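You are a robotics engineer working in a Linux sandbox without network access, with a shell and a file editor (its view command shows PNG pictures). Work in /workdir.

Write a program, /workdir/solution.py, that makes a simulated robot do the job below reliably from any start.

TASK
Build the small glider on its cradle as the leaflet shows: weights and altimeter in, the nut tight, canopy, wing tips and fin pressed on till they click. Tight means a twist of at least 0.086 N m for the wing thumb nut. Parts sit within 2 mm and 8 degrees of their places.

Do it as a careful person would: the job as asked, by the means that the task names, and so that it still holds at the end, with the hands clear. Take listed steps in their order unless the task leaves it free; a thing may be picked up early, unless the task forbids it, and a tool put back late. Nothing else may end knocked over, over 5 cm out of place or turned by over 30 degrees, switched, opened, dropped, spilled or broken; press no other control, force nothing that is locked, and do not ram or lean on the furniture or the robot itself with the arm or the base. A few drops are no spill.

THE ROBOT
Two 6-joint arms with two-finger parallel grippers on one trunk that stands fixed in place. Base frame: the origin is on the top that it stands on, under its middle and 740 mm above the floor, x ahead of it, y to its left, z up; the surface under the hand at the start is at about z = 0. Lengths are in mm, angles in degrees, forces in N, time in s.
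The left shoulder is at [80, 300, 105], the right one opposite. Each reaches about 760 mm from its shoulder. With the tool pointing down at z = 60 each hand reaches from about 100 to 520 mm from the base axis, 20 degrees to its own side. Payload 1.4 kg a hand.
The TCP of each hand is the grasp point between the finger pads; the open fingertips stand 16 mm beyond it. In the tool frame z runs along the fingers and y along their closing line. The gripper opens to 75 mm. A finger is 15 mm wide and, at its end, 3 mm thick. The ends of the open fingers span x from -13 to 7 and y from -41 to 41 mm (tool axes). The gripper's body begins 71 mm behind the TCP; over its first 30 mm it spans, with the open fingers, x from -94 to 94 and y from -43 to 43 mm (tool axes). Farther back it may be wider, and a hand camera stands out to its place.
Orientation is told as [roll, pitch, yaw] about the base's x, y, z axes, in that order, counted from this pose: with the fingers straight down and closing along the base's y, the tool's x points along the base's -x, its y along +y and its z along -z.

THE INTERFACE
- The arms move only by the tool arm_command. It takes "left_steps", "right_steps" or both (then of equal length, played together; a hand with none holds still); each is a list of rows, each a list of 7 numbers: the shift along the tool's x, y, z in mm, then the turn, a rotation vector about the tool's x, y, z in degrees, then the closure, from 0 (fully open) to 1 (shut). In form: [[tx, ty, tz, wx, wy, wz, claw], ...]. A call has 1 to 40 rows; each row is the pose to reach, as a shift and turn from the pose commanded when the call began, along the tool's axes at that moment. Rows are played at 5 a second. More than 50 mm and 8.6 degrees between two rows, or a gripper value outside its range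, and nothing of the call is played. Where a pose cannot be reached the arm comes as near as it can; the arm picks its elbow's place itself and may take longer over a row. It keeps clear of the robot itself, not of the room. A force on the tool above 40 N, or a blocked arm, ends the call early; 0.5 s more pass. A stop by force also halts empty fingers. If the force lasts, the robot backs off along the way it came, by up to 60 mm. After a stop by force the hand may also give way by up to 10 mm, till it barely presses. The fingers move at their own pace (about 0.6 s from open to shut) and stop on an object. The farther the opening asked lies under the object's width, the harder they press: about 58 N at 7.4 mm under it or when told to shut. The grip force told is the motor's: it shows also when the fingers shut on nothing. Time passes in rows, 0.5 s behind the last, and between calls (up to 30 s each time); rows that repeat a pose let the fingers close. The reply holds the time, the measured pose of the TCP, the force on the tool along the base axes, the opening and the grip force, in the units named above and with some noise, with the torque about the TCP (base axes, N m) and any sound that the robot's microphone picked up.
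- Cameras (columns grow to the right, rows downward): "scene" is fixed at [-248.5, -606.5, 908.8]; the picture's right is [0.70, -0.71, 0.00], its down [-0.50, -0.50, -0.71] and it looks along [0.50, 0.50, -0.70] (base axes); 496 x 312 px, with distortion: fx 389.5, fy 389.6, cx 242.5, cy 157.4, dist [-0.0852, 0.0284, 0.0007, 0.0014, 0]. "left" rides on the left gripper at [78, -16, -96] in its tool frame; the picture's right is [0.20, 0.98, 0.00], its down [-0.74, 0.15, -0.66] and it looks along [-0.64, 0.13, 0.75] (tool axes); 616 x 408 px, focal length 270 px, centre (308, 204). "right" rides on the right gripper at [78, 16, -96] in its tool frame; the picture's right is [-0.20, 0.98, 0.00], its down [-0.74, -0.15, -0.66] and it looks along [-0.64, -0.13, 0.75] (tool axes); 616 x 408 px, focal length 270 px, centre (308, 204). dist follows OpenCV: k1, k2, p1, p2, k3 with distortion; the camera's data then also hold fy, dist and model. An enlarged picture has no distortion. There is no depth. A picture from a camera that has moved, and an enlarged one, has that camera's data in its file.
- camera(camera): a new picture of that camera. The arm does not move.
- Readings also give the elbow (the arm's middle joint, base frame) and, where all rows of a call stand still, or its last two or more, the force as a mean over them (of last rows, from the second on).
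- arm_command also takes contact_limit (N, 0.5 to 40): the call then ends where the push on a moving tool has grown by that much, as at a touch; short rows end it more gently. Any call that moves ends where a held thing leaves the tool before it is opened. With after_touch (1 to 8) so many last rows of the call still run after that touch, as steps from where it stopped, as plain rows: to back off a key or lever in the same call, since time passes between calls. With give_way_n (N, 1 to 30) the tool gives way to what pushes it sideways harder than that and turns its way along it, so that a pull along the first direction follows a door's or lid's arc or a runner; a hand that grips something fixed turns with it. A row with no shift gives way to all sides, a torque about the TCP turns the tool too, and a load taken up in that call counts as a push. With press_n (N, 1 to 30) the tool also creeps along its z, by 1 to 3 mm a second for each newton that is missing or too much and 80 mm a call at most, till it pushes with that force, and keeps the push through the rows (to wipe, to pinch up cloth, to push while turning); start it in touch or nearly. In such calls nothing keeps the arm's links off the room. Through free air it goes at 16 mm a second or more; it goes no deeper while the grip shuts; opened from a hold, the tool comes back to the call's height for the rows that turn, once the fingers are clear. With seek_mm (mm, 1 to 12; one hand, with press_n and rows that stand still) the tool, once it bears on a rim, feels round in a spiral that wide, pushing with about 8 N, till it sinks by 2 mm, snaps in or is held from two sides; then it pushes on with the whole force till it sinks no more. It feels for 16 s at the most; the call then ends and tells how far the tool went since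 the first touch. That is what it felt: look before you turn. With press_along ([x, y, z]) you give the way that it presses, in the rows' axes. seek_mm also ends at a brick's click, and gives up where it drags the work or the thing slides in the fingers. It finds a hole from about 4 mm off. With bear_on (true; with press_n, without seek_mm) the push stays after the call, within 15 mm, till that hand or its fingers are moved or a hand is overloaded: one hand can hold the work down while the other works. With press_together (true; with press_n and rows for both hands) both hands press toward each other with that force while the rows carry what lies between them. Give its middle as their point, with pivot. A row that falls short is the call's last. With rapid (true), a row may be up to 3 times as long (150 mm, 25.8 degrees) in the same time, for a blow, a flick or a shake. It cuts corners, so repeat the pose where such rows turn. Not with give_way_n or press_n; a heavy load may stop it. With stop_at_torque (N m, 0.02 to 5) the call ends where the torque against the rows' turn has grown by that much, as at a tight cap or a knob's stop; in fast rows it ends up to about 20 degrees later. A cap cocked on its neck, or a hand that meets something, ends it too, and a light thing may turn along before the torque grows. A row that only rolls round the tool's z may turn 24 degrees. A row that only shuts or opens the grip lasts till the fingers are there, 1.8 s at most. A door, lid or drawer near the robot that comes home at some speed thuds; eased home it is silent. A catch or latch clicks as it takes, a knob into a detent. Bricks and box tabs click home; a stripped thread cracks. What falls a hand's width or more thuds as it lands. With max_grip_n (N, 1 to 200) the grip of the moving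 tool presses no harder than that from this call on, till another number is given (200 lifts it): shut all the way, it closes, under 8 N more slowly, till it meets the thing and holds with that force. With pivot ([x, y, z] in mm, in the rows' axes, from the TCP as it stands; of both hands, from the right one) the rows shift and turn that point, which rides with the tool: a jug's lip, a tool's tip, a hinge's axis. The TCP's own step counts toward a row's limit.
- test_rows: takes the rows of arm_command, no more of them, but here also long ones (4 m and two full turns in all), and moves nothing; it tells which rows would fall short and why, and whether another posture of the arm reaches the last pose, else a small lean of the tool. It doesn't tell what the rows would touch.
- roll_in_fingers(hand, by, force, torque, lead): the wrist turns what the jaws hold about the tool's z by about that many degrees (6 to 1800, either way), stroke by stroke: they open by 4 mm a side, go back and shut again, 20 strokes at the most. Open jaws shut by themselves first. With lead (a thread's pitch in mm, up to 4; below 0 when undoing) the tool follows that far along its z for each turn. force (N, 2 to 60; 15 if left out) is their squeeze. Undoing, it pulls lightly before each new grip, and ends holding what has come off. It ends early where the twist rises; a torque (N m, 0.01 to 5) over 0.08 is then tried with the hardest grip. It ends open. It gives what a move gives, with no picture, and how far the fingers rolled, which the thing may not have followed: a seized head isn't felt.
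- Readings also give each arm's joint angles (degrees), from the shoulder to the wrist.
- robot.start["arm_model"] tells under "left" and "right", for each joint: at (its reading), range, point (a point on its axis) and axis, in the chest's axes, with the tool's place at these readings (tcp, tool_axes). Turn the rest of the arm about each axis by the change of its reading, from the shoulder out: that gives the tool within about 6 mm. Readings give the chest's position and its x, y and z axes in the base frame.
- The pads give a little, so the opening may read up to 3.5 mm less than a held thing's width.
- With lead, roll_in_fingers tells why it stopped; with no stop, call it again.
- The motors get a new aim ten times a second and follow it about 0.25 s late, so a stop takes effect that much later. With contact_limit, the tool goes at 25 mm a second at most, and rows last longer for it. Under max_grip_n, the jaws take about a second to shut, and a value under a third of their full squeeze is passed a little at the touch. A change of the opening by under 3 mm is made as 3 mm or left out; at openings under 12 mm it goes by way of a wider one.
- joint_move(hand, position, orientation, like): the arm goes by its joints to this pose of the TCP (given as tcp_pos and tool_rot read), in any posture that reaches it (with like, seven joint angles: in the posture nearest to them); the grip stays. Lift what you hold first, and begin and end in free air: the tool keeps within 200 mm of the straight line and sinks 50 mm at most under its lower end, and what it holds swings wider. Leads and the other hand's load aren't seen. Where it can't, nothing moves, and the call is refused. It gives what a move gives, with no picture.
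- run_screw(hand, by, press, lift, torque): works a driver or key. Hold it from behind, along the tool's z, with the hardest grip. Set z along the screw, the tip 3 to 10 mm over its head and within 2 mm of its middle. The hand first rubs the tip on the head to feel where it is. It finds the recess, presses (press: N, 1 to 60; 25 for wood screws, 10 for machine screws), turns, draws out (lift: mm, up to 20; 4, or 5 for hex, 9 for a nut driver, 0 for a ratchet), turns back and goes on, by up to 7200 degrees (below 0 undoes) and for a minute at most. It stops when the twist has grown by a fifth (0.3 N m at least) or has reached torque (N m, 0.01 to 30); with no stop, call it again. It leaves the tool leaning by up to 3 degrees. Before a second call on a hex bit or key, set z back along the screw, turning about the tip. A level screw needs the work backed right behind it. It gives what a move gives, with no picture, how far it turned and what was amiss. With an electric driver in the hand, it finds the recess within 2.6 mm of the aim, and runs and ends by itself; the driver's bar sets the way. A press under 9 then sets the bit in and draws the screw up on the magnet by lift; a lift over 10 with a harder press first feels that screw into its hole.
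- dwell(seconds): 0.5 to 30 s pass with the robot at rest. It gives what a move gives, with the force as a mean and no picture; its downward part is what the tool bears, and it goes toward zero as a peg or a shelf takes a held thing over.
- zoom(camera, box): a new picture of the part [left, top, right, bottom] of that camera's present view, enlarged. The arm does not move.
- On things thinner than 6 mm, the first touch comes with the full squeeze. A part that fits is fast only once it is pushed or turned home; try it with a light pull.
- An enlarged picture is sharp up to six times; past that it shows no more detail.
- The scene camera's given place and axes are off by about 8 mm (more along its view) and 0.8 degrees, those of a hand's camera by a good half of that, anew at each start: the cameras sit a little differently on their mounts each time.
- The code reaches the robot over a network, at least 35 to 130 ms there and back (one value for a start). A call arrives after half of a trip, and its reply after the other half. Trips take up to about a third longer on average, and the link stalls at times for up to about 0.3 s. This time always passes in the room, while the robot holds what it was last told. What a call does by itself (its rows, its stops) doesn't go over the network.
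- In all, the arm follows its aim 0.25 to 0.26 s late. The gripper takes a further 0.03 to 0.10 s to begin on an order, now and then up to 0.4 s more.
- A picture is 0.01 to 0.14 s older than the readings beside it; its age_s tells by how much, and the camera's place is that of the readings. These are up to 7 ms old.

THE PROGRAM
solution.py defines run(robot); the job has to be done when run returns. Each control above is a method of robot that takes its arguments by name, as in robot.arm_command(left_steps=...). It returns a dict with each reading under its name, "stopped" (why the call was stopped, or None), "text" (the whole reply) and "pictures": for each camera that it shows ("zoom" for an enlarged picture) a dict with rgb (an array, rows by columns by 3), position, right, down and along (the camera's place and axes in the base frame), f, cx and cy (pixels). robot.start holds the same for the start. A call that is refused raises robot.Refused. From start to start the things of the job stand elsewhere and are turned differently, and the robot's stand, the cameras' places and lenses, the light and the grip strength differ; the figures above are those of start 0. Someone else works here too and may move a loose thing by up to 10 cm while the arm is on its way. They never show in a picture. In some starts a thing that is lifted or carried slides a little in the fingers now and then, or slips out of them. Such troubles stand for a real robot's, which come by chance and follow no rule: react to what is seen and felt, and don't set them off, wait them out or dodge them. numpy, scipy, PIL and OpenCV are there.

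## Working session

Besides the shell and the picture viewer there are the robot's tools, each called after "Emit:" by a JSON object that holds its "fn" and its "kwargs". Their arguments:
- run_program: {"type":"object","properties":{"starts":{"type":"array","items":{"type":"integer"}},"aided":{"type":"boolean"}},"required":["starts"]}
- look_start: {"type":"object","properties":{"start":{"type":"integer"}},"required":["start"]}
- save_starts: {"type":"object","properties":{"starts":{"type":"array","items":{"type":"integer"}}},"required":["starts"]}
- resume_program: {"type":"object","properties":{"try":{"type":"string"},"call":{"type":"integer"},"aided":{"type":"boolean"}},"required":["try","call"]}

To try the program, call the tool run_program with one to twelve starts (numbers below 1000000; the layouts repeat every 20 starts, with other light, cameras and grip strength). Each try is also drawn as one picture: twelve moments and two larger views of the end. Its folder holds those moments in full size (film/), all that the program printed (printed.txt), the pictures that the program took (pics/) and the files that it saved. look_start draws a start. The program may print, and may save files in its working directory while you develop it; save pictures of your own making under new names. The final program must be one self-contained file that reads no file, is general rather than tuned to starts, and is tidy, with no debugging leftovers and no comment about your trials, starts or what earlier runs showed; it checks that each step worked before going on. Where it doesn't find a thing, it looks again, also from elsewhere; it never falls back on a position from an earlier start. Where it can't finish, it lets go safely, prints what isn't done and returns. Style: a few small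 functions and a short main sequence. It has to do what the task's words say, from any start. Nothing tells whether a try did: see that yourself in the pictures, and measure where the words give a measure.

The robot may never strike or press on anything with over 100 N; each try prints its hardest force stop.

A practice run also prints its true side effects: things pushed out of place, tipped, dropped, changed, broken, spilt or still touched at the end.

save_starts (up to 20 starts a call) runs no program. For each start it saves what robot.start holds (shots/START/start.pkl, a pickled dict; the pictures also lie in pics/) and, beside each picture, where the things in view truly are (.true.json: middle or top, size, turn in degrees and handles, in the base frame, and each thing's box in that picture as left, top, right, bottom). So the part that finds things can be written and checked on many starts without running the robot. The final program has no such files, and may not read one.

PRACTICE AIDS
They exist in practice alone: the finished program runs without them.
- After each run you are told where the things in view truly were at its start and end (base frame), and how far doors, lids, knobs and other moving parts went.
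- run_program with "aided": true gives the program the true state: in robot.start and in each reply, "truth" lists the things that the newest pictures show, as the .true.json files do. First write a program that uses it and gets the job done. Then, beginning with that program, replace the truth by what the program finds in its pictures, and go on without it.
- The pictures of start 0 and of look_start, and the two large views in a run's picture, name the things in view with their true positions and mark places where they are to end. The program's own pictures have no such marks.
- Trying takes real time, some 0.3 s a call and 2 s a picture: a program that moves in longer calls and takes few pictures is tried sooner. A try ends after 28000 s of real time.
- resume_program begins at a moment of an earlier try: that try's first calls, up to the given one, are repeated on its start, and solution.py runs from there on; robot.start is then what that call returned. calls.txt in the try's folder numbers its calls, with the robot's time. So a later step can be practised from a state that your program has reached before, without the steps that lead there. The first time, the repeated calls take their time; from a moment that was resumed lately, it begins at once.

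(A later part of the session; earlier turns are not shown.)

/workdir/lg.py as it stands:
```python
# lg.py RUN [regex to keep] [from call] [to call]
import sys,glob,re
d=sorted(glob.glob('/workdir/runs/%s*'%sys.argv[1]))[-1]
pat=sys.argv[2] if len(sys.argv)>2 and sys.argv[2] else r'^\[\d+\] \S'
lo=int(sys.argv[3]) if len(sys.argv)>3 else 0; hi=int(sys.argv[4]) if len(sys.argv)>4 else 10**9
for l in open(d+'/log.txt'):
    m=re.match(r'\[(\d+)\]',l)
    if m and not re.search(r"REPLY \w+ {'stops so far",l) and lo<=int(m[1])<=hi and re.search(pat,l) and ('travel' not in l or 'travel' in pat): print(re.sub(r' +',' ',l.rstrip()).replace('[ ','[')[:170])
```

View /workdir/runs/041_start26/film.png

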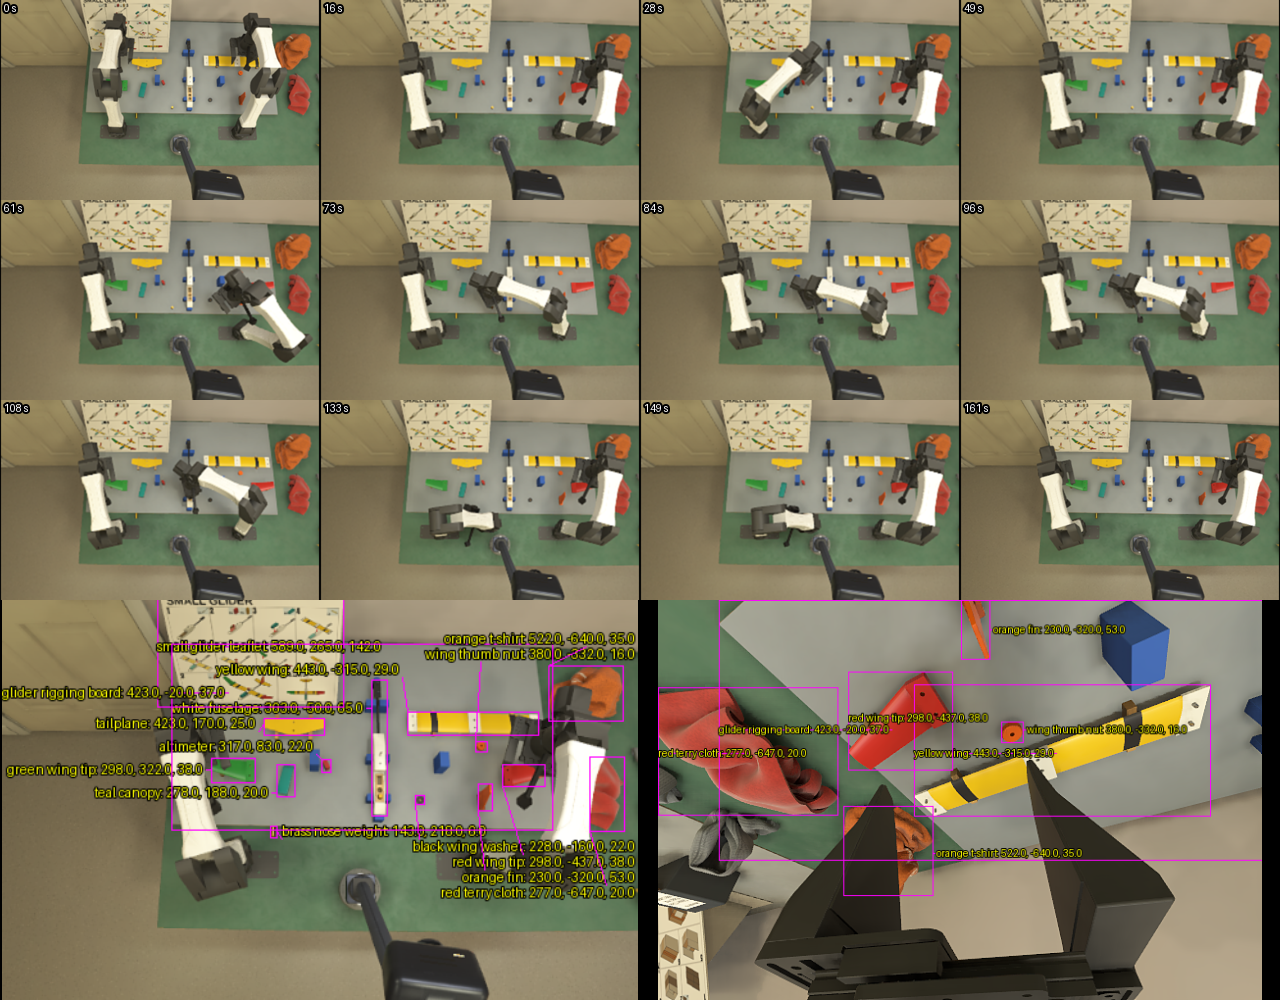

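```bash
cd /workdir; python lg.py 041_start45 'CHECKPOINT p|ready|survey' | awk '{printf "%s%s ",$1,$3}'; echo; python lg.py 041_start45 'plan|insert|SETB|REPLY|second|stroke' | cut -c1-150;
```

```text
[12]ready [56]survey [71]p0_0 [90]p0_1 [90]p0_2 [105]p1_0 [137]p1_1 [137]p1_2 [153]p2_0 [173]p2_1 [173]p2_2 [188]p3_0 [202]p3_1 [218]p3_2 [256]p3_3 [256]p3_4 [273]p4_0 [306]p4_1 [306]p4_2 [327]p5_0 [355]p5_1 [355]p5_2 [374]p6_0 [434]p6_1 [591]p6_2 [608]p7_0 [645]p7_1 [645]p7_2 [663]p8_0 [700]p8_1 [700]p8_2 [718]p9_0 
[56] plan front weight 0.3 0.0 0.0 0.3 0.3 0
[84] insert [-0.8 0.19 4.4 0.29 0.18 -0.12]
[90] plan rear weight 1.7 0.3 0.2 1.2 0.3 0
[131] insert [0. -0.7 4.54 -0.17 -0.03 0.14]
[137] plan altimeter 0.6 0.0 0.2 0.4 0.4 0
[167] insert [0.59 0.44 2.85 0.61 0.95 -0.21]
[173] plan canopy 4.3 0.0 0.0 0.0 0.0 3
[202] plan canopy 0.2 0.0 0.2 0.0 0.0 0
[245] insert [-0.06 -0.21 1.61 -0.09 -0.15 -0.08]
[250] REPLY arm_command {'heard': 'snap'} ['heard: snap']
[256] plan wing 2.5 1.0 0.6 0.9 0.8 0
[300] insert [0.2 -0.05 -0.32 0.52 0.42 0.14]
[306] plan washer 1.3 0.1 0.4 0.8 0.8 0
[349] insert [1.07 -0.41 2.85 0.13 0.09 -0.02]
[355] plan nut 11.3 8.3 2.6 0.5 0.1 0
[394] insert [1.1 -4.47 8.87 -1.65 -0.66 -0.53]
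[403] second opinion 1.6 3 [1. 1. 0.97 0.34] #86
[428] insert [-0.06 -0.19 4.79 0.13 0. -0.41]
[434] stroke left 20 [[-44. 38. 57. 81. 76. -74.]
[591] plan green wing tip 0.4 0.0 0.0 0.4 0.4 0
[634] insert [-0.04 -0.49 1.74 -0.17 0.12 -0.14]
[639] REPLY arm_command {'heard': 'snap'} ['heard: snap']
[645] plan red wing tip 0.5 0.0 0.0 0.5 0.4 0
[690] insert [-0.03 0.15 2.02 -0.27 -0.62 0.04]
[694] REPLY arm_command {'heard': 'snap'} ['heard: snap']
[700] plan tailplane 18.3 0.1 0.2 5.3 2.5 14
[734] SETBACK tailplane it did not stay where it was put down
[748] find tailplane [[0.52, 0.52, 0.94], [0.48, 0.48, 1.0], [0.15, 0.15, 0.86], [0.18, 0.18, 1.0]] [-90.6 68.3 9. -0. -0. -106.8] #133
[752] find tailplane [[0.84, 0.53, 1.0], [0.8, 0.48, 1.0], [0.76, 0.59, 1.0], [0.36, 0.36, 1.0]] [-105.9 72. 9. 0. -0.1 -103.7] #135
[756] find tailplane [[0.72, 0.6, 1.0], [0.55, 0.44, 1.0], [0.53, 0.48, 1.0], [0.3, 0.2, 1.0]] [-107.4 80.3 9.1 -0.1 -0.1 95.2] #137
[760] find tailplane [[0.63, 0.63, 0.97], [0.48, 0.48, 0.84], [0.28, 0.28, 1.0], [-0.04, -0.04, 0.73]] [-110.2 50.9 9. -0. 0.1 70.8] #139
[765] find tailplane [[0.52, 0.52, 0.88], [0.61, 0.61, 0.91], [0.25, 0.25, 0.7], [0.18, 0.18, 0.74]] [-103.2 113.6 9. 0. 0. -75.6] #141
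[770] find tailplane [[0.63, 0.63, 0.96], [0.59, 0.59, 0.84], [0.24, 0.24, 1.0], [0.01, 0.01, 0.71]] [-110. 50.6 9. -0.1 0.1 71. ] #143
[774] find tailplane [[0.46, 0.46, 1.0], [0.6, 0.6, 0.94], [0.52, 0.52, 1.0], [0.22, 0.22, 1.0]] [-97.3 65.7 9. -0.1 -0. -109.1] #145
[778] find tailplane [[0.81, 0.61, 1.0], [0.77, 0.48, 0.89], [0.8, 0.54, 1.0], [0.32, 0.32, 1.0]] [-110. 63.4 9. 0.1 0. 81.3] #147
[782] find tailplane [[0.67, 0.67, 1.0], [0.37, 0.37, 1.0], [0.23, 0.23, 1.0], [0.24, 0.24, 1.0]] [-107.5 82. 9.1 -0.1 -0.1 97.7] #149
[786] find tailplane [[0.65, 0.65, 0.97], [0.39, 0.39, 0.84], [0.28, 0.28, 1.0], [-0.02, -0.02, 0.77]] [-108. 51.7 9. -0.1 0.1 72.5] #151
[791] find tailplane [[0.59, 0.59, 0.9], [0.49, 0.49, 0.87], [0.26, 0.26, 0.72], [0.23, 0.23, 0.73]] [-99.3 115. 9. 0. 0.1 -75.3] #153
[796] find tailplane [[0.62, 0.62, 0.97], [0.56, 0.56, 0.85], [0.32, 0.32, 1.0], [-0.03, -0.03, 0.74]] [-110.9 52. 9. -0.1 -0. 71.1] #155
[800] find tailplane [[0.51, 0.51, 0.94], [0.47, 0.47, 0.78], [-0.02, -0.02, 0.64], [-0.12, -0.12, 0.57]] [-96.9 49. 9. 0.1 -0. 74.4] #157
[804] find tailplane [[0.48, 0.48, 1.0], [0.44, 0.44, 1.0], [0.37, 0.37, 1.0], [0.35, 0.35, 1.0]] [-98.8 76.8 9. 0. 0.1 90.7] #159
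[808] find tailplane [[0.88, 0.69, 1.0], [0.75, 0.52, 1.0], [0.41, 0.32, 1.0], [0.33, 0.21, 1.0]] [-109.5 83.1 9. 0. -0. -97.6] #161
[812] find tailplane [[0.57, 0.57, 0.98], [0.52, 0.52, 0.9], [0.28, 0.28, 1.0], [0.34, 0.34, 1.0]] [-108.1 54.3 9. 0.1 0.1 72.9] #163
[817] find tailplane [[0.53, 0.53, 0.86], [0.62, 0.62, 1.0], [0.48, 0.48, 0.91], [0.07, 0.07, 1.0]] [-105.8 97.7 9. 0.1 0.1 -86.1] #165
[822] find tailplane [[0.5, 0.5, 0.89], [0.54, 0.54, 0.96], [0.38, 0.38, 1.0], [0.41, 0.41, 1.0]] [-107.1 53.5 9. -0.1 0. 71.9] #167
[827] find tailplane [[0.68, 0.68, 0.46], [0.68, 0.68, 0.4], [0.04, 0.04, 0.44], [0.07, 0.07, 0.27]] [-89.1 133.1 9. 0. -0. -68. ] #169
[831] find tailplane [[0.32, 0.32, 1.0], [0.31, 0.31, 1.0], [0.47, 0.47, 1.0], [0.14, 0.14, 1.0]] [-77.6 93.9 9. 0. 0. -89.2] #171
[836] find tailplane [[0.58, 0.58, 1.0], [0.42, 0.42, 0.89], [0.39, 0.39, 1.0], [0.55, 0.55, 1.0]] [-108.8 66.1 9. 0.1 0.1 83.2] #173
[840] find tailplane [[0.37, 0.37, 0.64], [0.32, 0.32, 0.65], [0.02, 0.02, 0.22], [-0.01, -0.01, 0.18]] [-77.5 5.1 9. 0. 0.1 61.1] #175
[845] find tailplane [[0.33, 0.33, 1.0], [0.4, 0.4, 1.0], [0.3, 0.3, 1.0], [0.24, 0.24, 1.0]] [-60.6 93.3 9. 0. -0. 105.1] #177
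[850] find tailplane [[0.38, 0.38, 0.68], [0.38, 0.38, 0.69], [0.01, 0.01, 0.23], [0.02, 0.02, 0.19]] [-74.9 -0.4 9. -0. 0.1 56. ] #179
[855] find tailplane [[0.94, 0.94, 0.28], [0.92, 0.92, 0.39], [0.73, 0.73, 0.4], [0.97, 0.97, 0.27]] [-68.9 152.7 9. 0. 0. -63. ] #181
[859] find tailplane [[0.37, 0.37, 1.0], [0.28, 0.28, 1.0], [0.37, 0.37, 1.0], [0.3, 0.3, 1.0]] [-58.4 68.2 9. 0. -0. 75.2] #183
[863] find tailplane [[0.5, 0.5, 0.86], [0.32, 0.32, 1.0], [0.4, 0.4, 1.0], [0.32, 0.32, 1.0]] [-85.7 61.2 9. -0. -0. -109. ] #185
[868] find tailplane [[0.71, 0.71, 0.69], [0.3, 0.3, 0.7], [-0.18, -0.18, 0.73], [-0.18, -0.18, 0.38]] [-96.3 27.5 9. 0. -0. 64. ] #187
[873] find tailplane [[0.35, 0.35, 1.0], [0.28, 0.28, 1.0], [0.4, 0.4, 1.0], [0.32, 0.32, 1.0]] [-59.6 71.4 9. -0. 0. 96.5] #189
[878] find tailplane [[1.05, 0.7, 0.7], [0.46, 0.32, 0.69], [-0.16, -0.16, 0.77], [-0.26, -0.26, 0.41]] [-95.3 26.7 9. 0.1 0.1 63.8] #191
[890] find tailplane [[0.59, 0.59, 1.0], [0.29, 0.29, 0.95], [0.29, 0.29, 1.0], [0.24, 0.24, 1.0]] [-99.5 75.2 9. -0. 0. 92.3] #195
[894] find tailplane [[0.81, 0.65, 1.0], [0.57, 0.43, 1.0], [0.44, 0.28, 1.0], [0.45, 0.27, 1.0]] [-106.3 79.6 9. -0.1 -0.1 94.8] #197
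[898] find tailplane [[0.99, 0.63, 1.0], [0.64, 0.43, 1.0], [0.35, 0.26, 1.0], [0.33, 0.25, 1.0]] [-107.2 80. 9.1 -0.1 -0. 95.4] #199
[902] find tailplane [[0.63, 0.63, 0.95], [0.49, 0.49, 0.85], [-0.01, -0.01, 0.74], [-0.03, -0.03, 0.77]] [-105.7 48.2 9. -0.1 0.1 71.3] #201
[907] find tailplane [[0.52, 0.52, 0.97], [0.48, 0.48, 0.85], [0.22, 0.22, 0.68], [0.26, 0.26, 0.75]] [-106.7 114.8 9. 0.1 0.1 -71.7] #203
[912] find tailplane [[0.66, 0.66, 0.95], [0.44, 0.44, 0.82], [0.26, 0.26, 1.0], [-0.02, -0.02, 0.78]] [-105.4 47.6 9. -0.1 0.1 71.2] #205
[917] find tailplane [[0.83, 0.83, 1.0], [0.51, 0.51, 1.0], [0.72, 0.72, 1.0], [0.25, 0.25, 1.0]] [-97. 101. 9. -0. -0. 109.6] #207
[921] find tailplane [[0.68, 0.35, 0.99], [0.69, 0.4, 1.0], [0.33, 0.13, 1.0], [0.06, 0.06, 1.0]] [-79.4 103.5 9. 0.1 0. -84.3] #209
[925] find tailplane [[0.71, 0.48, 1.0], [0.9, 0.69, 1.0], [0.43, 0.33, 1.0], [0.31, 0.2, 1.0]] [-111.1 83.1 9. -0. 0.1 -97.6] #211
[930] find tailplane [[0.42, 0.42, 0.63], [0.33, 0.33, 0.59], [-0.13, -0.13, 0.17], [-0.06, -0.06, 0.34]] [-62.8 -26.9 9. -0. -0. -147. ] #213
[935] find tailplane [[0.7, 0.7, 0.88], [0.54, 0.54, 1.0], [0.21, 0.21, 0.85], [0.11, 0.11, 0.71]] [-108.7 113.5 9. 0.1 -0.1 122. ] #215
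[940] find tailplane [[0.35, 0.35, 0.65], [0.33, 0.33, 0.58], [-0.13, -0.13, 0.31], [-0.14, -0.14, 0.17]] [-60.3 -32.9 9. -0. -0.1 -147.6] #217
[959] find tailplane [[0.48, 0.48, 0.71], [0.54, 0.54, 0.7], [0.16, 0.16, 0.37], [0.04, 0.04, 0.33]] [-93. 6.4 9. 0. 0. -143.7] #223
[963] find tailplane [[0.54, 0.54, 1.0], [0.46, 0.46, 1.0], [0.36, 0.36, 1.0], [0.31, 0.31, 1.0]] [-71.3 67.5 9. -0. 0. -98.5] #225
[967] find tailplane [[0.79, 0.5, 1.0], [0.72, 0.48, 1.0], [0.46, 0.27, 1.0], [0.48, 0.29, 1.0]] [-67.1 65.9 9. -0.1 0. -98.9] #227
[971] find tailplane [[0.81, 0.52, 1.0], [0.7, 0.45, 1.0], [0.49, 0.3, 1.0], [0.38, 0.23, 1.0]] [-69.7 67.2 9. -0. 0. -98.8] #229
[975] find tailplane [[0.82, 0.53, 1.0], [0.73, 0.47, 1.0], [0.49, 0.28, 1.0], [0.39, 0.24, 1.0]] [-67.7 67.4 9. -0. -0. -98.8] #231
[979] find tailplane [[0.8, 0.51, 1.0], [0.71, 0.46, 1.0], [0.5, 0.3, 1.0], [0.48, 0.28, 1.0]] [-67.7 67.5 9. 0. 0. -98.6] #233
[983] find tailplane [[0.42, 0.42, 0.83], [0.27, 0.27, 0.71], [-0.0, -0.0, 0.48], [0.01, 0.01, 0.69]] [-82.5 37.2 9. 0.1 0. -122.4] #235
[987] find tailplane [[0.62, 0.62, 0.42], [0.57, 0.57, 0.43], [0.06, 0.06, 0.16], [0.02, 0.02, 0.25]] [-73.6 -62.4 9. -0. 0. 38.4] #237
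[992] find tailplane [[0.69, 0.69, 0.77], [0.86, 0.86, 0.64], [0.64, 0.64, 0.81], [0.85, 0.85, 0.63]] [-6.1 120.5 9. -0. -0. -81.3] #239
[996] find tailplane [[0.63, 0.63, 0.71], [0.43, 0.43, 0.71], [0.28, 0.28, 0.77], [0.03, 0.03, 0.82]] [-72.7 144.2 9. 0. -0. 130.5] #241
[1000] find tailplane [[0.88, 0.88, 0.62], [0.76, 0.76, 0.81], [0.64, 0.64, 0.8], [0.89, 0.89, 0.6]] [-1.2 122.2 9. 0. -0. -81.1] #243
[1004] find tailplane [[0.39, 0.39, 0.09], [0.35, 0.35, 0.1], [0.42, 0.42, 0.19], [0.42, 0.42, 0.18]] [-93.8 176.1 9. 0. 0. -49.6] #245
[1008] find tailplane [[1.21, 0.75, 0.68], [1.17, 0.73, 0.82], [1.0, 0.6, 1.0], [1.3, 0.83, 0.67]] [-5.2 120.5 9. 0. -0. -81.9] #247
[1024] find tailplane [[0.59, 0.59, 0.11], [0.81, 0.81, 0.05], [0.09, 0.09, 0.0], [0.01, 0.01, 0.0]] [-152. -28.5 9. -0. -0. 19.7] #252
[1030] find tailplane [[0.7, 0.7, 0.66], [0.67, 0.67, 0.53], [0.21, 0.21, 0.53], [0.26, 0.26, 0.42]] [-80.3 216.8 9. -0.1 -0.1 147. ] #254
[1034] find tailplane [[0.49, 0.49, 0.67], [0.48, 0.48, 0.5], [0.25, 0.25, 0.35], [-0.0, -0.0, 0.28]] [-54.9 205.6 9. 0.1 -0.1 137.8] #256
[1039] find tailplane [[0.39, 0.39, 1.0], [0.46, 0.46, 1.0], [0.3, 0.3, 1.0], [0.27, 0.27, 1.0]] [-80.6 89.5 9. -0. -0.1 103.1] #258
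[1044] find tailplane [[0.49, 0.49, 0.67], [0.49, 0.49, 0.51], [0.22, 0.22, 0.36], [0.02, -0.0, 0.28]] [-58.6 196.3 9. 0.1 -0.2 136.6] #260
[1049] find tailplane [[0.4, 0.4, 1.0], [0.43, 0.43, 1.0], [0.38, 0.38, 1.0], [0.23, 0.23, 1.0]] [-84.5 88.9 9. -0. -0. 102.1] #262
[1053] find tailplane [[0.82, 0.82, 1.0], [0.91, 0.91, 0.95], [0.81, 0.81, 1.0], [0.31, 0.31, 1.0]] [-99.1 64.2 9. 0. -0. -110. ] #264
[1057] find tailplane [[0.93, 0.59, 1.0], [0.66, 0.42, 0.9], [0.91, 0.57, 1.0], [0.28, 0.28, 1.0]] [-107. 63.6 9. -0.1 0. 82.7] #266
[1061] find tailplane [[0.62, 0.62, 1.0], [0.49, 0.49, 1.0], [0.34, 0.34, 1.0], [0.25, 0.25, 1.0]] [-105.1 83. 9. -0.1 -0.1 98.5] #268
[1065] find tailplane [[0.64, 0.64, 0.97], [0.47, 0.47, 0.85], [0.29, 0.29, 1.0], [-0.06, -0.06, 0.77]] [-107.7 52.3 9. -0.1 0. 73.2] #270
[1070] find tailplane [[0.55, 0.55, 0.88], [0.64, 0.64, 0.84], [0.28, 0.28, 0.67], [0.25, 0.25, 0.63]] [-103.4 120.2 9. 0. 0. -71.4] #272
[1075] find tailplane [[0.63, 0.63, 0.96], [0.41, 0.41, 0.83], [0.31, 0.31, 1.0], [-0.02, -0.02, 0.75]] [-108.9 51.8 9. -0.1 0. 71.9] #274
[1101] SETBACK tailplane the tailplane is not to be found
[1111] find tailplane [[0.46, 0.46, 1.0], [0.61, 0.61, 0.93], [0.52, 0.52, 1.0], [0.22, 0.22, 1.0]] [-97.3 65.7 9. -0.1 -0. -109. ] #282
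[1115] find tailplane [[0.84, 0.61, 1.0], [0.79, 0.51, 0.9], [0.76, 0.51, 1.0], [0.32, 0.32, 1.0]] [-107. 62.8 9. -0. 0. 81.8] #284
[1119] find tailplane [[0.61, 0.61, 1.0], [0.37, 0.37, 1.0], [0.33, 0.33, 1.0], [0.28, 0.28, 1.0]] [-106.1 80.6 9.1 -0.1 -0.1 95.6] #286
[1123] find tailplane [[0.64, 0.64, 0.97], [0.48, 0.48, 0.84], [0.29, 0.29, 1.0], [-0.01, -0.01, 0.76]] [-106.1 51.2 9.1 -0.1 0. 73.1] #288
[1128] find tailplane [[0.6, 0.6, 0.89], [0.46, 0.46, 0.84], [0.23, 0.23, 0.71], [0.17, 0.17, 0.7]] [-97.5 114.4 9. 0. 0.1 -75.8] #290
[1133] find tailplane [[0.62, 0.62, 0.97], [0.43, 0.43, 0.83], [0.3, 0.3, 1.0], [-0.06, -0.06, 0.73]] [-109.4 51.6 9. -0. 0. 71.6] #292
[1137] find tailplane [[0.49, 0.49, 0.94], [0.48, 0.48, 0.79], [-0.05, -0.05, 0.65], [-0.07, -0.07, 0.58]] [-96.6 48.5 9. -0. -0.1 74.4] #294
[1141] find tailplane [[0.46, 0.46, 1.0], [0.49, 0.49, 1.0], [0.39, 0.39, 1.0], [0.34, 0.34, 1.0]] [-77.9 79.5 9. -0. 0.1 -99.9] #296
[1145] find tailplane [[0.86, 0.67, 1.0], [0.73, 0.5, 1.0], [0.39, 0.32, 1.0], [0.33, 0.23, 1.0]] [-109.1 83.1 9. -0. 0.1 -97.6] #298
[1149] find tailplane [[0.56, 0.56, 0.97], [0.52, 0.52, 0.89], [0.26, 0.26, 1.0], [0.36, 0.36, 1.0]] [-105.1 53.3 9. -0. -0. 73.8] #300
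[1154] find tailplane [[0.54, 0.54, 0.88], [0.63, 0.63, 1.0], [0.48, 0.48, 0.93], [0.08, 0.08, 1.0]] [-106.2 98. 9. 0.1 0.1 -85.8] #302
[1159] find tailplane [[0.46, 0.46, 0.9], [0.55, 0.55, 0.95], [0.34, 0.34, 1.0], [0.36, 0.36, 1.0]] [-106.6 52.7 9. 0. 0. 71.9] #304
[1164] find tailplane [[0.67, 0.67, 0.47], [0.66, 0.66, 0.42], [0.09, 0.09, 0.46], [0.07, 0.07, 0.3]] [-88.9 135.4 9. -0. 0. 127.7] #306
[1168] find tailplane [[0.31, 0.31, 1.0], [0.32, 0.32, 1.0], [0.34, 0.34, 1.0], [0.21, 0.21, 1.0]] [-87.5 105.5 9. -0. -0. -83.8] #308
[1173] find tailplane [[0.38, 0.38, 0.88], [0.39, 0.39, 1.0], [0.56, 0.56, 1.0], [0.21, 0.21, 0.83]] [-107.4 65.7 9. 0. 0.1 85.3] #310
[1177] find tailplane [[0.37, 0.37, 0.65], [0.33, 0.33, 0.68], [-0.09, -0.09, 0.22], [-0.01, -0.01, 0.22]] [-66.4 -1.4 9. -0. -0. 58.8] #312
[1182] find tailplane [[0.33, 0.33, 1.0], [0.31, 0.31, 1.0], [0.34, 0.34, 1.0], [0.23, 0.23, 1.0]] [-72.2 97.1 9. -0. 0. -96.8] #314
[1187] find tailplane [[0.37, 0.37, 0.7], [0.32, 0.32, 0.61], [-0.12, -0.12, 0.21], [-0.09, -0.09, 0.25]] [-56.6 -10.3 9. 0. -0. -136.6] #316
[1192] find tailplane [[0.91, 0.91, 0.31], [0.9, 0.9, 0.38], [0.73, 0.73, 0.38], [0.96, 0.96, 0.28]] [-70.9 151.1 9. 0. 0. -63.2] #318
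[1196] find tailplane [[0.36, 0.36, 1.0], [0.29, 0.29, 1.0], [0.36, 0.36, 1.0], [0.3, 0.3, 1.0]] [-63.9 71.7 9. 0. 0. 95.4] #320
[1200] find tailplane [[0.49, 0.49, 0.86], [0.3, 0.3, 0.94], [0.38, 0.38, 1.0], [0.31, 0.31, 1.0]] [-84.9 61.6 9. 0. -0. -108.6] #322
[1205] find tailplane [[0.61, 0.61, 0.72], [0.3, 0.3, 0.68], [-0.2, -0.2, 0.73], [-0.2, -0.2, 0.62]] [-92.6 27. 9. 0. 0.1 64.8] #324
[1209] find tailplane [[0.46, 0.46, 0.98], [0.34, 0.34, 1.0], [0.34, 0.34, 1.0], [0.3, 0.3, 1.0]] [-43.5 79.4 9. 0. 0. 68.2] #326
[1213] find tailplane [[0.71, 0.71, 0.72], [0.32, 0.32, 0.63], [-0.2, -0.2, 0.71], [-0.18, -0.18, 0.65]] [-95. 29.4 9. -0. 0.1 65.2] #328
[1213] SETBACK tailplane there is no way to grasp it
[1227] find tailplane [[0.58, 0.58, 1.0], [0.46, 0.46, 1.0], [0.41, 0.41, 1.0], [0.48, 0.48, 1.0]] [-94. 80.5 9. 0. -0. -94.2] #331
[1231] find tailplane [[0.84, 0.58, 1.0], [0.86, 0.6, 1.0], [0.4, 0.28, 1.0], [0.45, 0.27, 0.86]] [-110.1 71. 9. 0.1 0.1 89. ] #333
[1235] find tailplane [[0.76, 0.61, 1.0], [0.54, 0.4, 1.0], [0.32, 0.25, 1.0], [0.3, 0.2, 1.0]] [-108. 77.4 9. -0.1 -0.1 92.8] #335
[1239] find tailplane [[0.41, 0.41, 0.93], [0.3, 0.3, 0.78], [0.37, 0.34, 1.0], [0.55, 0.5, 1.0]] [-109.8 61.6 9. 0. 0. 83.4] #337
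[1244] find tailplane [[0.4, 0.4, 0.81], [0.51, 0.51, 0.86], [0.25, 0.25, 0.7], [0.25, 0.25, 0.75]] [-97.8 111.2 9. 0. -0. 117. ] #339
[1249] find tailplane [[0.46, 0.46, 0.94], [0.3, 0.3, 0.8], [0.37, 0.37, 1.0], [0.41, 0.41, 1.0]] [-93.5 51.5 9. -0. 0. 74.3] #341
[1253] find tailplane [[0.49, 0.49, 1.0], [0.53, 0.53, 0.93], [0.52, 0.52, 1.0], [0.2, 0.2, 1.0]] [-94.5 65. 9. -0. -0. -109.7] #343
[1257] find tailplane [[0.83, 0.6, 1.0], [0.75, 0.47, 0.88], [0.6, 0.39, 1.0], [0.38, 0.38, 1.0]] [-106.7 62.4 9. -0.1 0. 81.5] #345
< truncated lines 130-154 >
...7
[1381] find tailplane [[0.64, 0.64, 0.95], [0.44, 0.44, 0.83], [0.03, 0.03, 0.74], [-0.07, -0.07, 0.78]] [-105.8 47.8 9. -0.1 0.1 71.1] #399
[1386] find tailplane [[0.49, 0.49, 0.88], [0.51, 0.51, 0.95], [0.23, 0.23, 0.69], [0.25, 0.25, 0.76]] [-104.7 117. 9. 0. 0.1 -70.8] #401
[1391] find tailplane [[0.65, 0.65, 0.95], [0.47, 0.47, 0.83], [0.26, 0.26, 1.0], [-0.02, -0.02, 0.75]] [-107.5 48.8 9. -0.1 0. 70.9] #403
[1396] find tailplane [[0.8, 0.8, 1.0], [0.48, 0.48, 1.0], [0.69, 0.69, 1.0], [0.26, 0.26, 1.0]] [-98.4 100.8 9. -0.1 0. 109.8] #405
[1400] find tailplane [[0.76, 0.37, 0.96], [0.57, 0.35, 1.0], [0.42, 0.29, 1.0], [0.09, 0.09, 1.0]] [-83.1 104.9 9. 0. -0. 111.9] #407
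[1404] find tailplane [[0.77, 0.55, 1.0], [0.9, 0.68, 1.0], [0.48, 0.34, 1.0], [0.29, 0.17, 1.0]] [-110.5 83.3 9. -0. 0.1 -97.4] #409
[1409] find tailplane [[0.4, 0.4, 0.62], [0.33, 0.33, 0.61], [-0.2, -0.2, 0.15], [-0.25, -0.25, 0.25]] [-58.7 -17.8 9. 0.1 0. -139.2] #411
[1414] find tailplane [[0.7, 0.7, 0.89], [0.55, 0.55, 1.0], [0.11, 0.11, 0.73], [0.21, 0.21, 0.86]] [-109.9 112.5 9. 0. -0. 121.9] #413
[1414] plan tailplane 28.6 10.4 0.2 5.3 3.0 14
[1420] SETBACK tailplane it is not where it was
[1435] find tailplane [[0.49, 0.49, 0.94], [0.5, 0.5, 1.0], [0.14, 0.14, 0.82], [0.13, 0.13, 1.0]] [-99.7 59.9 9. -0.1 0.1 83.3] #417
[1439] find tailplane [[0.69, 0.64, 1.0], [0.48, 0.4, 1.0], [0.34, 0.34, 1.0], [0.36, 0.26, 0.86]] [-110.9 72. 9. 0.1 0.1 90.1] #419
[1443] find tailplane [[0.8, 0.61, 1.0], [0.52, 0.4, 1.0], [0.48, 0.29, 1.0], [0.35, 0.26, 1.0]] [-102.8 78.7 9. 0. 0. 95.6] #421
[1447] find tailplane [[0.61, 0.61, 0.95], [0.32, 0.32, 0.83], [0.28, 0.28, 1.0], [-0.05, -0.05, 0.79]] [-106.2 49.2 9. -0. 0. 73.1] #423
[1452] find tailplane [[0.5, 0.5, 0.84], [0.63, 0.63, 0.85], [0.24, 0.24, 0.66], [0.26, 0.26, 0.65]] [-102.7 121. 9. -0. -0. -69.5] #425
[1457] find tailplane [[0.57, 0.57, 0.94], [0.46, 0.46, 0.84], [0.28, 0.28, 1.0], [-0.02, -0.02, 0.71]] [-105.9 48.2 9. 0. -0. 72.2] #427
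[1461] find tailplane [[0.5, 0.5, 1.0], [0.55, 0.55, 0.93], [0.51, 0.51, 1.0], [0.26, 0.26, 1.0]] [-96.2 63.9 9. -0. -0.1 -108.7] #429
[1465] find tailplane [[0.71, 0.42, 1.0], [0.8, 0.58, 1.0], [0.61, 0.44, 1.0], [0.38, 0.36, 1.0]] [-109.4 71.1 9. -0.1 -0. 89.5] #431
[1469] find tailplane [[0.78, 0.63, 1.0], [0.74, 0.56, 1.0], [0.52, 0.39, 1.0], [0.37, 0.26, 1.0]] [-107.2 79.2 9.1 -0.1 -0.1 96.4] #433
[1473] find tailplane [[0.66, 0.66, 0.97], [0.41, 0.41, 0.83], [0.28, 0.28, 1.0], [-0.05, -0.05, 0.75]] [-110.5 51.7 9. -0.1 0.1 73.4] #435
[1478] find tailplane [[0.55, 0.55, 0.83], [0.64, 0.64, 0.84], [0.26, 0.26, 0.68], [0.24, 0.24, 0.64]] [-104.1 119.1 9. -0. -0. -70.3] #437
[1483] find tailplane [[0.64, 0.64, 0.96], [0.42, 0.42, 0.83], [0.3, 0.3, 1.0], [-0.02, -0.02, 0.72]] [-109.2 49.5 9. -0. 0. 72.2] #439
[1487] find tailplane [[0.51, 0.51, 0.94], [0.47, 0.47, 0.78], [-0.01, -0.01, 0.64], [-0.07, -0.07, 0.59]] [-97.1 47.1 9. 0. -0.1 74.7] #441
[1491] find tailplane [[0.45, 0.45, 1.0], [0.51, 0.51, 1.0], [0.41, 0.41, 1.0], [0.33, 0.33, 1.0]] [-78.9 77.9 9. 0. -0. -99.6] #443
[1495] find tailplane [[0.73, 0.5, 1.0], [0.75, 0.5, 1.0], [0.37, 0.3, 1.0], [0.31, 0.22, 1.0]] [-78.7 77.8 9. -0. 0. -96.9] #445
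[1499] find tailplane [[0.54, 0.54, 0.89], [0.5, 0.5, 0.94], [0.24, 0.24, 1.0], [0.33, 0.33, 1.0]] [-92.6 57.6 9. -0. -0. -110. ] #447
[1504] find tailplane [[0.53, 0.53, 0.88], [0.64, 0.64, 1.0], [0.47, 0.47, 0.93], [0.07, 0.07, 1.0]] [-106.3 96.6 9. 0.1 0.1 -85. ] #449
[1509] find tailplane [[0.48, 0.48, 0.9], [0.52, 0.52, 0.95], [0.36, 0.36, 1.0], [0.33, 0.33, 1.0]] [-104.4 50.5 9. 0. 0. 73.4] #451
[1514] find tailplane [[0.68, 0.68, 0.47], [0.66, 0.66, 0.41], [0.1, 0.1, 0.47], [0.04, 0.04, 0.27]] [-89.4 133.8 9. -0. -0. 128.1] #453
[1518] find tailplane [[0.31, 0.31, 1.0], [0.32, 0.32, 1.0], [0.47, 0.47, 1.0], [0.16, 0.16, 1.0]] [-89.6 91.4 9. 0. 0. -89.1] #455
[1523] find tailplane [[0.52, 0.52, 1.0], [0.45, 0.45, 0.88], [0.39, 0.39, 1.0], [0.57, 0.57, 1.0]] [-108.7 64.5 9. 0. 0.1 85.8] #457
[1527] find tailplane [[0.3, 0.3, 0.65], [0.35, 0.35, 0.67], [-0.02, -0.02, 0.22], [-0.05, -0.05, 0.18]] [-51.3 -12.1 9. 0. 0. -135.3] #459
[1532] find tailplane [[0.35, 0.35, 1.0], [0.32, 0.32, 1.0], [0.26, 0.26, 1.0], [0.47, 0.47, 1.0]] [-74.2 89.9 9. 0. 0. -90.3] #461
[1537] find tailplane [[0.36, 0.36, 0.68], [0.32, 0.32, 0.65], [-0.25, -0.25, 0.33], [-0.1, -0.1, 0.2]] [-57.3 -10.3 9. 0. -0. -135.7] #463
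[1542] find tailplane [[0.96, 0.96, 0.28], [0.9, 0.9, 0.38], [0.77, 0.77, 0.36], [0.97, 0.97, 0.27]] [-71. 151.2 9. 0. 0. -62.3] #465
[1546] find tailplane [[0.36, 0.36, 1.0], [0.29, 0.29, 1.0], [0.37, 0.37, 1.0], [0.42, 0.42, 1.0]] [-63.7 89.8 9. -0. 0. -85.6] #467
[1550] find tailplane [[0.49, 0.49, 0.86], [0.37, 0.37, 1.0], [0.4, 0.4, 1.0], [0.33, 0.33, 1.0]] [-85. 60.2 9. 0. -0. -107.8] #469
[1555] find tailplane [[0.59, 0.59, 0.7], [0.33, 0.33, 0.72], [-0.15, -0.15, 0.74], [-0.23, -0.23, 0.48]] [-93. 24.4 9. -0.1 0.1 65. ] #471
[1559] find tailplane [[0.44, 0.44, 1.0], [0.38, 0.38, 1.0], [0.3, 0.3, 1.0], [0.31, 0.31, 1.0]] [-42.5 75.8 9. 0. 0.1 71.1] #473
[1563] find tailplane [[1.02, 0.68, 0.69], [0.45, 0.31, 0.67], [-0.17, -0.17, 0.74], [-0.21, -0.21, 0.55]] [-95.7 26.7 9. 0. 0.1 65.2] #475
[1575] find tailplane [[0.6, 0.6, 1.0], [0.34, 0.34, 1.0], [0.28, 0.28, 1.0], [0.23, 0.23, 1.0]] [-99.7 73.6 9. -0.2 -0. 93. ] #479
[1579] find tailplane [[0.81, 0.65, 1.0], [0.59, 0.44, 1.0], [0.44, 0.27, 1.0], [0.42, 0.31, 1.0]] [-107.1 77.8 9. -0. -0.1 95.2] #481
[1583] find tailplane [[1.03, 0.67, 1.0], [0.66, 0.42, 1.0], [0.33, 0.26, 1.0], [0.33, 0.24, 1.0]] [-105.2 77.9 9.1 -0.2 -0.2 95.5] #483
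[1587] find tailplane [[0.45, 0.45, 0.78], [0.44, 0.44, 0.78], [0.15, 0.15, 0.5], [0.06, 0.06, 0.54]] [-98.7 25.7 9. -0. 0.1 61.1] #485
[1592] find tailplane [[0.61, 0.61, 0.92], [0.45, 0.45, 0.85], [0.22, 0.22, 0.68], [0.26, 0.26, 0.74]] [-102.3 109.8 9. 0. 0.1 -76.4] #487
[1597] find tailplane [[0.65, 0.65, 0.94], [0.48, 0.48, 0.84], [0.27, 0.27, 1.0], [-0.06, -0.06, 0.75]] [-105.3 46.2 9. -0.1 0.1 72. ] #489
[1602] find tailplane [[0.78, 0.78, 1.0], [0.49, 0.49, 1.0], [0.7, 0.7, 1.0], [0.29, 0.29, 1.0]] [-98.5 99. 9. -0. 0.1 110.1] #491
[1606] find tailplane [[0.71, 0.39, 0.98], [0.69, 0.42, 1.0], [0.31, 0.11, 1.0], [0.11, 0.11, 1.0]] [-75.4 104.9 9. 0. -0. 112.7] #493
[1610] find tailplane [[0.92, 0.69, 1.0], [0.54, 0.45, 1.0], [0.51, 0.34, 1.0], [0.29, 0.18, 1.0]] [-111.6 81.9 8.9 -0.1 0.1 -96.3] #495
[1615] find tailplane [[0.35, 0.35, 0.58], [0.27, 0.27, 0.5], [-0.13, -0.13, 0.17], [-0.09, -0.09, 0.33]] [-60.5 -27.1 9. 0.1 -0.1 -144.7] #497
[1620] find tailplane [[0.65, 0.58, 0.89], [0.52, 0.52, 0.93], [0.26, 0.26, 0.76], [0.19, 0.19, 0.89]] [-101.6 101.1 9. 0.1 0.1 -82.2] #499
[1625] find tailplane [[0.42, 0.42, 0.6], [0.33, 0.33, 0.59], [-0.16, -0.16, 0.17], [-0.05, -0.05, 0.34]] [-59.7 -18.7 9. 0.1 -0. -139.1] #501
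[1645] find tailplane [[0.53, 0.53, 1.0], [0.44, 0.44, 0.79], [0.23, 0.23, 0.76], [0.14, 0.14, 0.68]] [-98.6 119.8 9. -0. 0.1 -71.1] #507
[1649] find tailplane [[0.4, 0.4, 1.0], [0.51, 0.51, 1.0], [0.21, 0.21, 1.0], [0.09, 0.09, 1.0]] [-93. 95.9 9. 0. 0. -86.7] #509
[1654] find tailplane [[0.55, 0.55, 1.0], [0.7, 0.7, 0.96], [0.54, 0.54, 1.0], [0.3, 0.3, 1.0]] [-107.1 65.1 9. -0.1 0. -109.3] #511
[1658] find tailplane [[0.35, 0.35, 0.61], [0.47, 0.47, 0.53], [-0.03, -0.03, 0.31], [-0.11, -0.11, 0.19]] [-74.8 -25.4 9. -0.2 -0. 48.8] #513
[1663] find tailplane [[0.36, 0.36, 0.91], [0.48, 0.48, 1.0], [0.13, 0.13, 0.91], [0.13, 0.13, 1.0]] [-83.8 106.9 9. -0. 0. -81.7] #515
[1668] find tailplane [[0.41, 0.41, 0.67], [0.45, 0.45, 0.52], [-0.05, -0.05, 0.31], [-0.15, -0.15, 0.18]] [-75.5 -26. 9. 0. 0. 48. ] #517
[1672] find tailplane [[0.45, 0.45, 0.84], [0.31, 0.31, 0.72], [0.03, 0.03, 0.54], [-0.06, -0.06, 0.62]] [-85.5 34.3 9. 0.1 0. -121.8] #519
[1676] find tailplane [[0.59, 0.59, 0.45], [0.64, 0.64, 0.41], [0.1, 0.1, 0.24], [0.02, 0.02, 0.17]] [-72.5 -64.5 9. -0. 0. 38.6] #521
[1681] find tailplane [[0.65, 0.65, 0.73], [0.84, 0.84, 0.6], [0.62, 0.62, 0.98], [0.79, 0.79, 0.6]] [-4.2 120.7 9. 0. 0. -80.9] #523
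[1685] find tailplane [[0.64, 0.64, 0.73], [0.4, 0.4, 0.73], [0.24, 0.24, 0.77], [0.04, 0.04, 0.83]] [-75.6 142.2 9. 0.1 0.1 131. ] #525
[1689] find tailplane [[0.77, 0.77, 0.78], [0.91, 0.91, 0.6], [0.68, 0.68, 0.88], [0.91, 0.91, 0.6]] [-1.4 122.6 9. -0. -0. -80.1] #527
[1693] find tailplane [[0.41, 0.41, 0.08], [0.39, 0.39, 0.07], [0.52, 0.52, 0.21], [0.44, 0.44, 0.26]] [-100.9 164.9 9. 0. -0. -49.2] #529
[1697] find tailplane [[0.87, 0.87, 0.65], [0.76, 0.76, 0.82], [0.62, 0.62, 0.98], [0.88, 0.88, 0.65]] [-3. 122.2 9. 0. -0. -80.7] #531
[1713] find tailplane [[0.62, 0.62, 0.1], [0.58, 0.58, 0.08], [0.1, 0.1, 0.0], [0.01, 0.01, 0.0]] [-149.9 -10.6 9. 0. 0. -150.4] #536
[1717] find tailplane [[0.43, 0.43, 1.0], [0.35, 0.35, 1.0], [0.15, 0.15, 0.96], [0.08, 0.08, 0.88]] [-80.3 61.7 9. 0.1 0.1 85.4] #538
[1722] find tailplane [[0.54, 0.54, 0.75], [0.44, 0.44, 0.55], [0.22, 0.22, 0.35], [-0.07, -0.07, 0.52]] [-69.8 178.4 9. 0.2 -0.2 136. ] #540
[1727] find tailplane [[0.47, 0.47, 0.81], [0.4, 0.4, 0.9], [0.16, 0.16, 0.77], [0.1, 0.1, 0.96]] [-85.7 42.8 9. -0. -0. -121.9] #542
[1732] find tailplane [[0.55, 0.55, 0.74], [0.37, 0.37, 0.52], [0.25, 0.25, 0.37], [-0.03, -0.03, 0.52]] [-71.6 176.1 9. 0.1 -0.2 136.1] #544
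[1737] find tailplane [[0.47, 0.47, 0.83], [0.26, 0.26, 0.9], [0.18, 0.18, 0.81], [0.14, 0.14, 0.93]] [-88.7 42.7 9. -0. 0. -122.5] #546
[1741] find tailplane [[0.59, 0.59, 1.0], [0.88, 0.88, 0.96], [0.73, 0.73, 1.0], [0.15, 0.15, 1.0]] [-97.6 60.9 9. -0.1 -0. -110.1] #548
[1745] find tailplane [[0.91, 0.6, 1.0], [0.91, 0.56, 1.0], [0.6, 0.42, 0.9], [0.3, 0.3, 1.0]] [-106.1 63.5 9. -0. 0. 85.6] #550
[1749] find tailplane [[0.6, 0.6, 1.0], [0.54, 0.54, 1.0], [0.43, 0.43, 1.0], [0.29, 0.29, 1.0]] [-106.6 79.7 9.1 -0.1 -0.1 96.8] #552
[1753] find tailplane [[0.62, 0.62, 0.99], [0.47, 0.47, 0.86], [0.27, 0.27, 1.0], [-0.06, -0.06, 0.76]] [-112.4 53.2 9. -0. 0. 73.4] #554
[1758] find tailplane [[0.52, 0.52, 0.83], [0.66, 0.66, 0.85], [0.24, 0.24, 0.64], [0.26, 0.26, 0.62]] [-104.5 120.4 9. -0. -0.1 -69.4] #556
[1763] find tailplane [[0.59, 0.59, 0.96], [0.44, 0.44, 0.83], [0.3, 0.3, 1.0], [-0.01, -0.01, 0.74]] [-110.5 50.9 9. 0. 0. 72.1] #558
[1789] SETBACK tailplane the tailplane is not to be found
[1799] find tailplane [[0.45, 0.45, 1.0], [0.5, 0.5, 0.93], [0.52, 0.52, 1.0], [0.23, 0.23, 1.0]] [-101. 68.8 9. 0. 0.1 89.8] #566
[1803] find tailplane [[0.67, 0.63, 1.0], [0.42, 0.42, 1.0], [0.38, 0.33, 1.0], [0.29, 0.26, 1.0]] [-107.3 78.6 9. -0. -0.1 95.8] #568
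[1807] find tailplane [[1.03, 0.67, 1.0], [0.69, 0.43, 1.0], [0.4, 0.3, 1.0], [0.37, 0.26, 1.0]] [-107.8 78.7 9. -0. -0.1 95.8] #570
[1811] find tailplane [[0.4, 0.4, 0.81], [0.44, 0.44, 0.81], [0.14, 0.14, 0.48], [0.05, 0.05, 0.54]] [-88.3 27.7 9. -0. -0. -132. ] #572
[1816] find tailplane [[0.62, 0.62, 0.94], [0.44, 0.44, 0.86], [0.23, 0.23, 0.72], [0.26, 0.26, 0.78]] [-101.7 111.6 9. -0. 0. -75.3] #574
[1821] find tailplane [[0.44, 0.44, 0.79], [0.46, 0.46, 0.81], [0.16, 0.16, 0.35], [0.07, 0.07, 0.54]] [-87.4 28. 9. -0. -0. -130.3] #576
[1825] find tailplane [[0.51, 0.51, 0.94], [0.47, 0.47, 0.8], [-0.04, -0.04, 0.65], [-0.09, -0.09, 0.6]] [-97.8 47.1 9. 0. -0.1 74.7] #578
[1829] find tailplane [[0.51, 0.51, 1.0], [0.51, 0.51, 1.0], [0.4, 0.4, 1.0], [0.33, 0.33, 1.0]] [-77. 78.4 9. 0. -0.1 -99.7] #580
[1833] find tailplane [[0.74, 0.52, 1.0], [0.83, 0.56, 1.0], [0.43, 0.34, 1.0], [0.31, 0.21, 1.0]] [-85.9 78.7 9. -0. 0. -96.8] #582
[1837] find tailplane [[0.54, 0.54, 0.89], [0.52, 0.52, 0.96], [0.29, 0.29, 1.0], [0.34, 0.34, 1.0]] [-94. 58.2 9. 0. -0. -109.6] #584
[1842] find tailplane [[0.51, 0.51, 0.86], [0.64, 0.64, 1.0], [0.48, 0.48, 0.88], [0.06, 0.06, 1.0]] [-105.7 96.8 9. 0. 0.1 -84.8] #586
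[1847] find tailplane [[0.52, 0.52, 0.9], [0.53, 0.53, 0.97], [0.39, 0.39, 1.0], [0.37, 0.37, 1.0]] [-107.4 52. 9. 0. 0. 73.5] #588
[1852] find tailplane [[0.68, 0.68, 0.47], [0.66, 0.66, 0.42], [0.04, 0.04, 0.28], [0.03, 0.03, 0.44]] [-89.4 133.6 9. -0. -0. 128. ] #590
[1856] find tailplane [[0.32, 0.32, 1.0], [0.31, 0.31, 1.0], [0.26, 0.26, 1.0], [0.18, 0.18, 1.0]] [-60.2 91.5 9. 0. -0. 93.6] #592
[1861] find tailplane [[0.52, 0.52, 1.0], [0.46, 0.46, 0.89], [0.5, 0.5, 1.0], [0.42, 0.42, 1.0]] [-105.7 63. 9.1 -0.1 0.1 83. ] #594
[1865] find tailplane [[0.31, 0.31, 0.65], [0.36, 0.36, 0.68], [0.01, 0.01, 0.22], [-0.05, -0.05, 0.19]] [-53.4 -10.1 9. 0. 0. -135. ] #596
[1870] find tailplane [[0.31, 0.31, 1.0], [0.34, 0.34, 1.0], [0.36, 0.36, 1.0], [0.16, 0.16, 1.0]] [-82.9 92.3 9. 0. 0. -87.5] #598
[1875] find tailplane [[0.38, 0.38, 0.66], [0.35, 0.35, 0.66], [-0.27, -0.27, 0.31], [-0.06, -0.06, 0.22]] [-73.3 -3.1 9. -0.1 0. 56.6] #600
[1880] find tailplane [[0.97, 0.97, 0.28], [0.8, 0.8, 0.37], [0.75, 0.75, 0.34], [0.79, 0.79, 0.27]] [-73.9 150.8 9. 0. 0. -61.5] #602
[1884] find tailplane [[0.35, 0.35, 1.0], [0.31, 0.31, 1.0], [0.36, 0.36, 1.0], [0.3, 0.3, 1.0]] [-68.8 71.8 9. -0. -0. 95.6] #604
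[1889] find tailplane [[0.35, 0.35, 0.89], [0.33, 0.33, 0.78], [0.42, 0.42, 0.92], [0.21, 0.21, 1.0]] [-86.4 58.5 9. -0. -0. -96.1] #606
[1893] find tailplane [[0.37, 0.37, 0.62], [0.27, 0.27, 0.53], [-0.17, -0.17, 0.32], [-0.18, -0.18, 0.18]] [-64.1 -26.4 9. -0. 0. -144.8] #608
[1898] find tailplane [[0.3, 0.3, 1.0], [0.28, 0.28, 1.0], [0.34, 0.34, 1.0], [0.42, 0.42, 1.0]] [-64.5 90.4 9. 0. 0. -85.6] #610
[1903] find tailplane [[0.43, 0.43, 0.61], [0.42, 0.42, 0.64], [-0.17, -0.17, 0.18], [-0.13, -0.13, 0.34]] [-58.8 -37.4 9. -0. -0.1 -145.4] #612
[1915] find tailplane [[0.6, 0.6, 1.0], [0.29, 0.29, 0.92], [0.28, 0.28, 1.0], [0.27, 0.27, 1.0]] [-100.3 73.7 9. -0. 0. 93.1] #616
[1919] find tailplane [[0.77, 0.64, 1.0], [0.52, 0.39, 1.0], [0.45, 0.27, 1.0], [0.38, 0.24, 1.0]] [-108.2 78.7 9. -0.1 -0.1 96.5] #618
[1923] find tailplane [[1.0, 0.64, 1.0], [0.7, 0.45, 1.0], [0.47, 0.35, 1.0], [0.35, 0.25, 1.0]] [-108.2 77.7 9. -0. -0. 95.2] #620
[1927] find tailplane [[0.47, 0.47, 0.79], [0.46, 0.46, 0.78], [0.12, 0.12, 0.46], [0.09, 0.09, 0.54]] [-97.9 25.7 9. -0. 0.1 61.2] #622
[1932] find tailplane [[0.58, 0.58, 0.95], [0.46, 0.46, 0.86], [0.21, 0.21, 0.69], [0.2, 0.2, 0.74]] [-105.4 109. 9. 0. 0. -76.4] #624
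[1937] find tailplane [[0.64, 0.64, 0.93], [0.48, 0.48, 0.84], [0.01, 0.01, 0.74], [-0.06, -0.06, 0.78]] [-105.7 46.1 9. -0.1 0.1 71.6] #626
[1942] find tailplane [[0.78, 0.78, 1.0], [0.42, 0.42, 1.0], [0.72, 0.72, 1.0], [0.28, 0.28, 1.0]] [-98.3 99.1 9. 0. 0.1 110.2] #628
[1946] find tailplane [[0.7, 0.39, 0.97], [0.79, 0.48, 1.0], [0.35, 0.15, 1.0], [0.08, 0.08, 1.0]] [-79.8 103.1 9. 0. 0. -83.9] #630
[1950] find tailplane [[0.7, 0.7, 1.0], [0.46, 0.46, 1.0], [0.31, 0.31, 1.0], [0.19, 0.19, 1.0]] [-112. 81.8 9. -0. 0.1 -96.4] #632
[1950] plan tailplane 8.8 3.2 2.0 3.7 3.2 0
[1955] SETBACK tailplane it is not where it was
```

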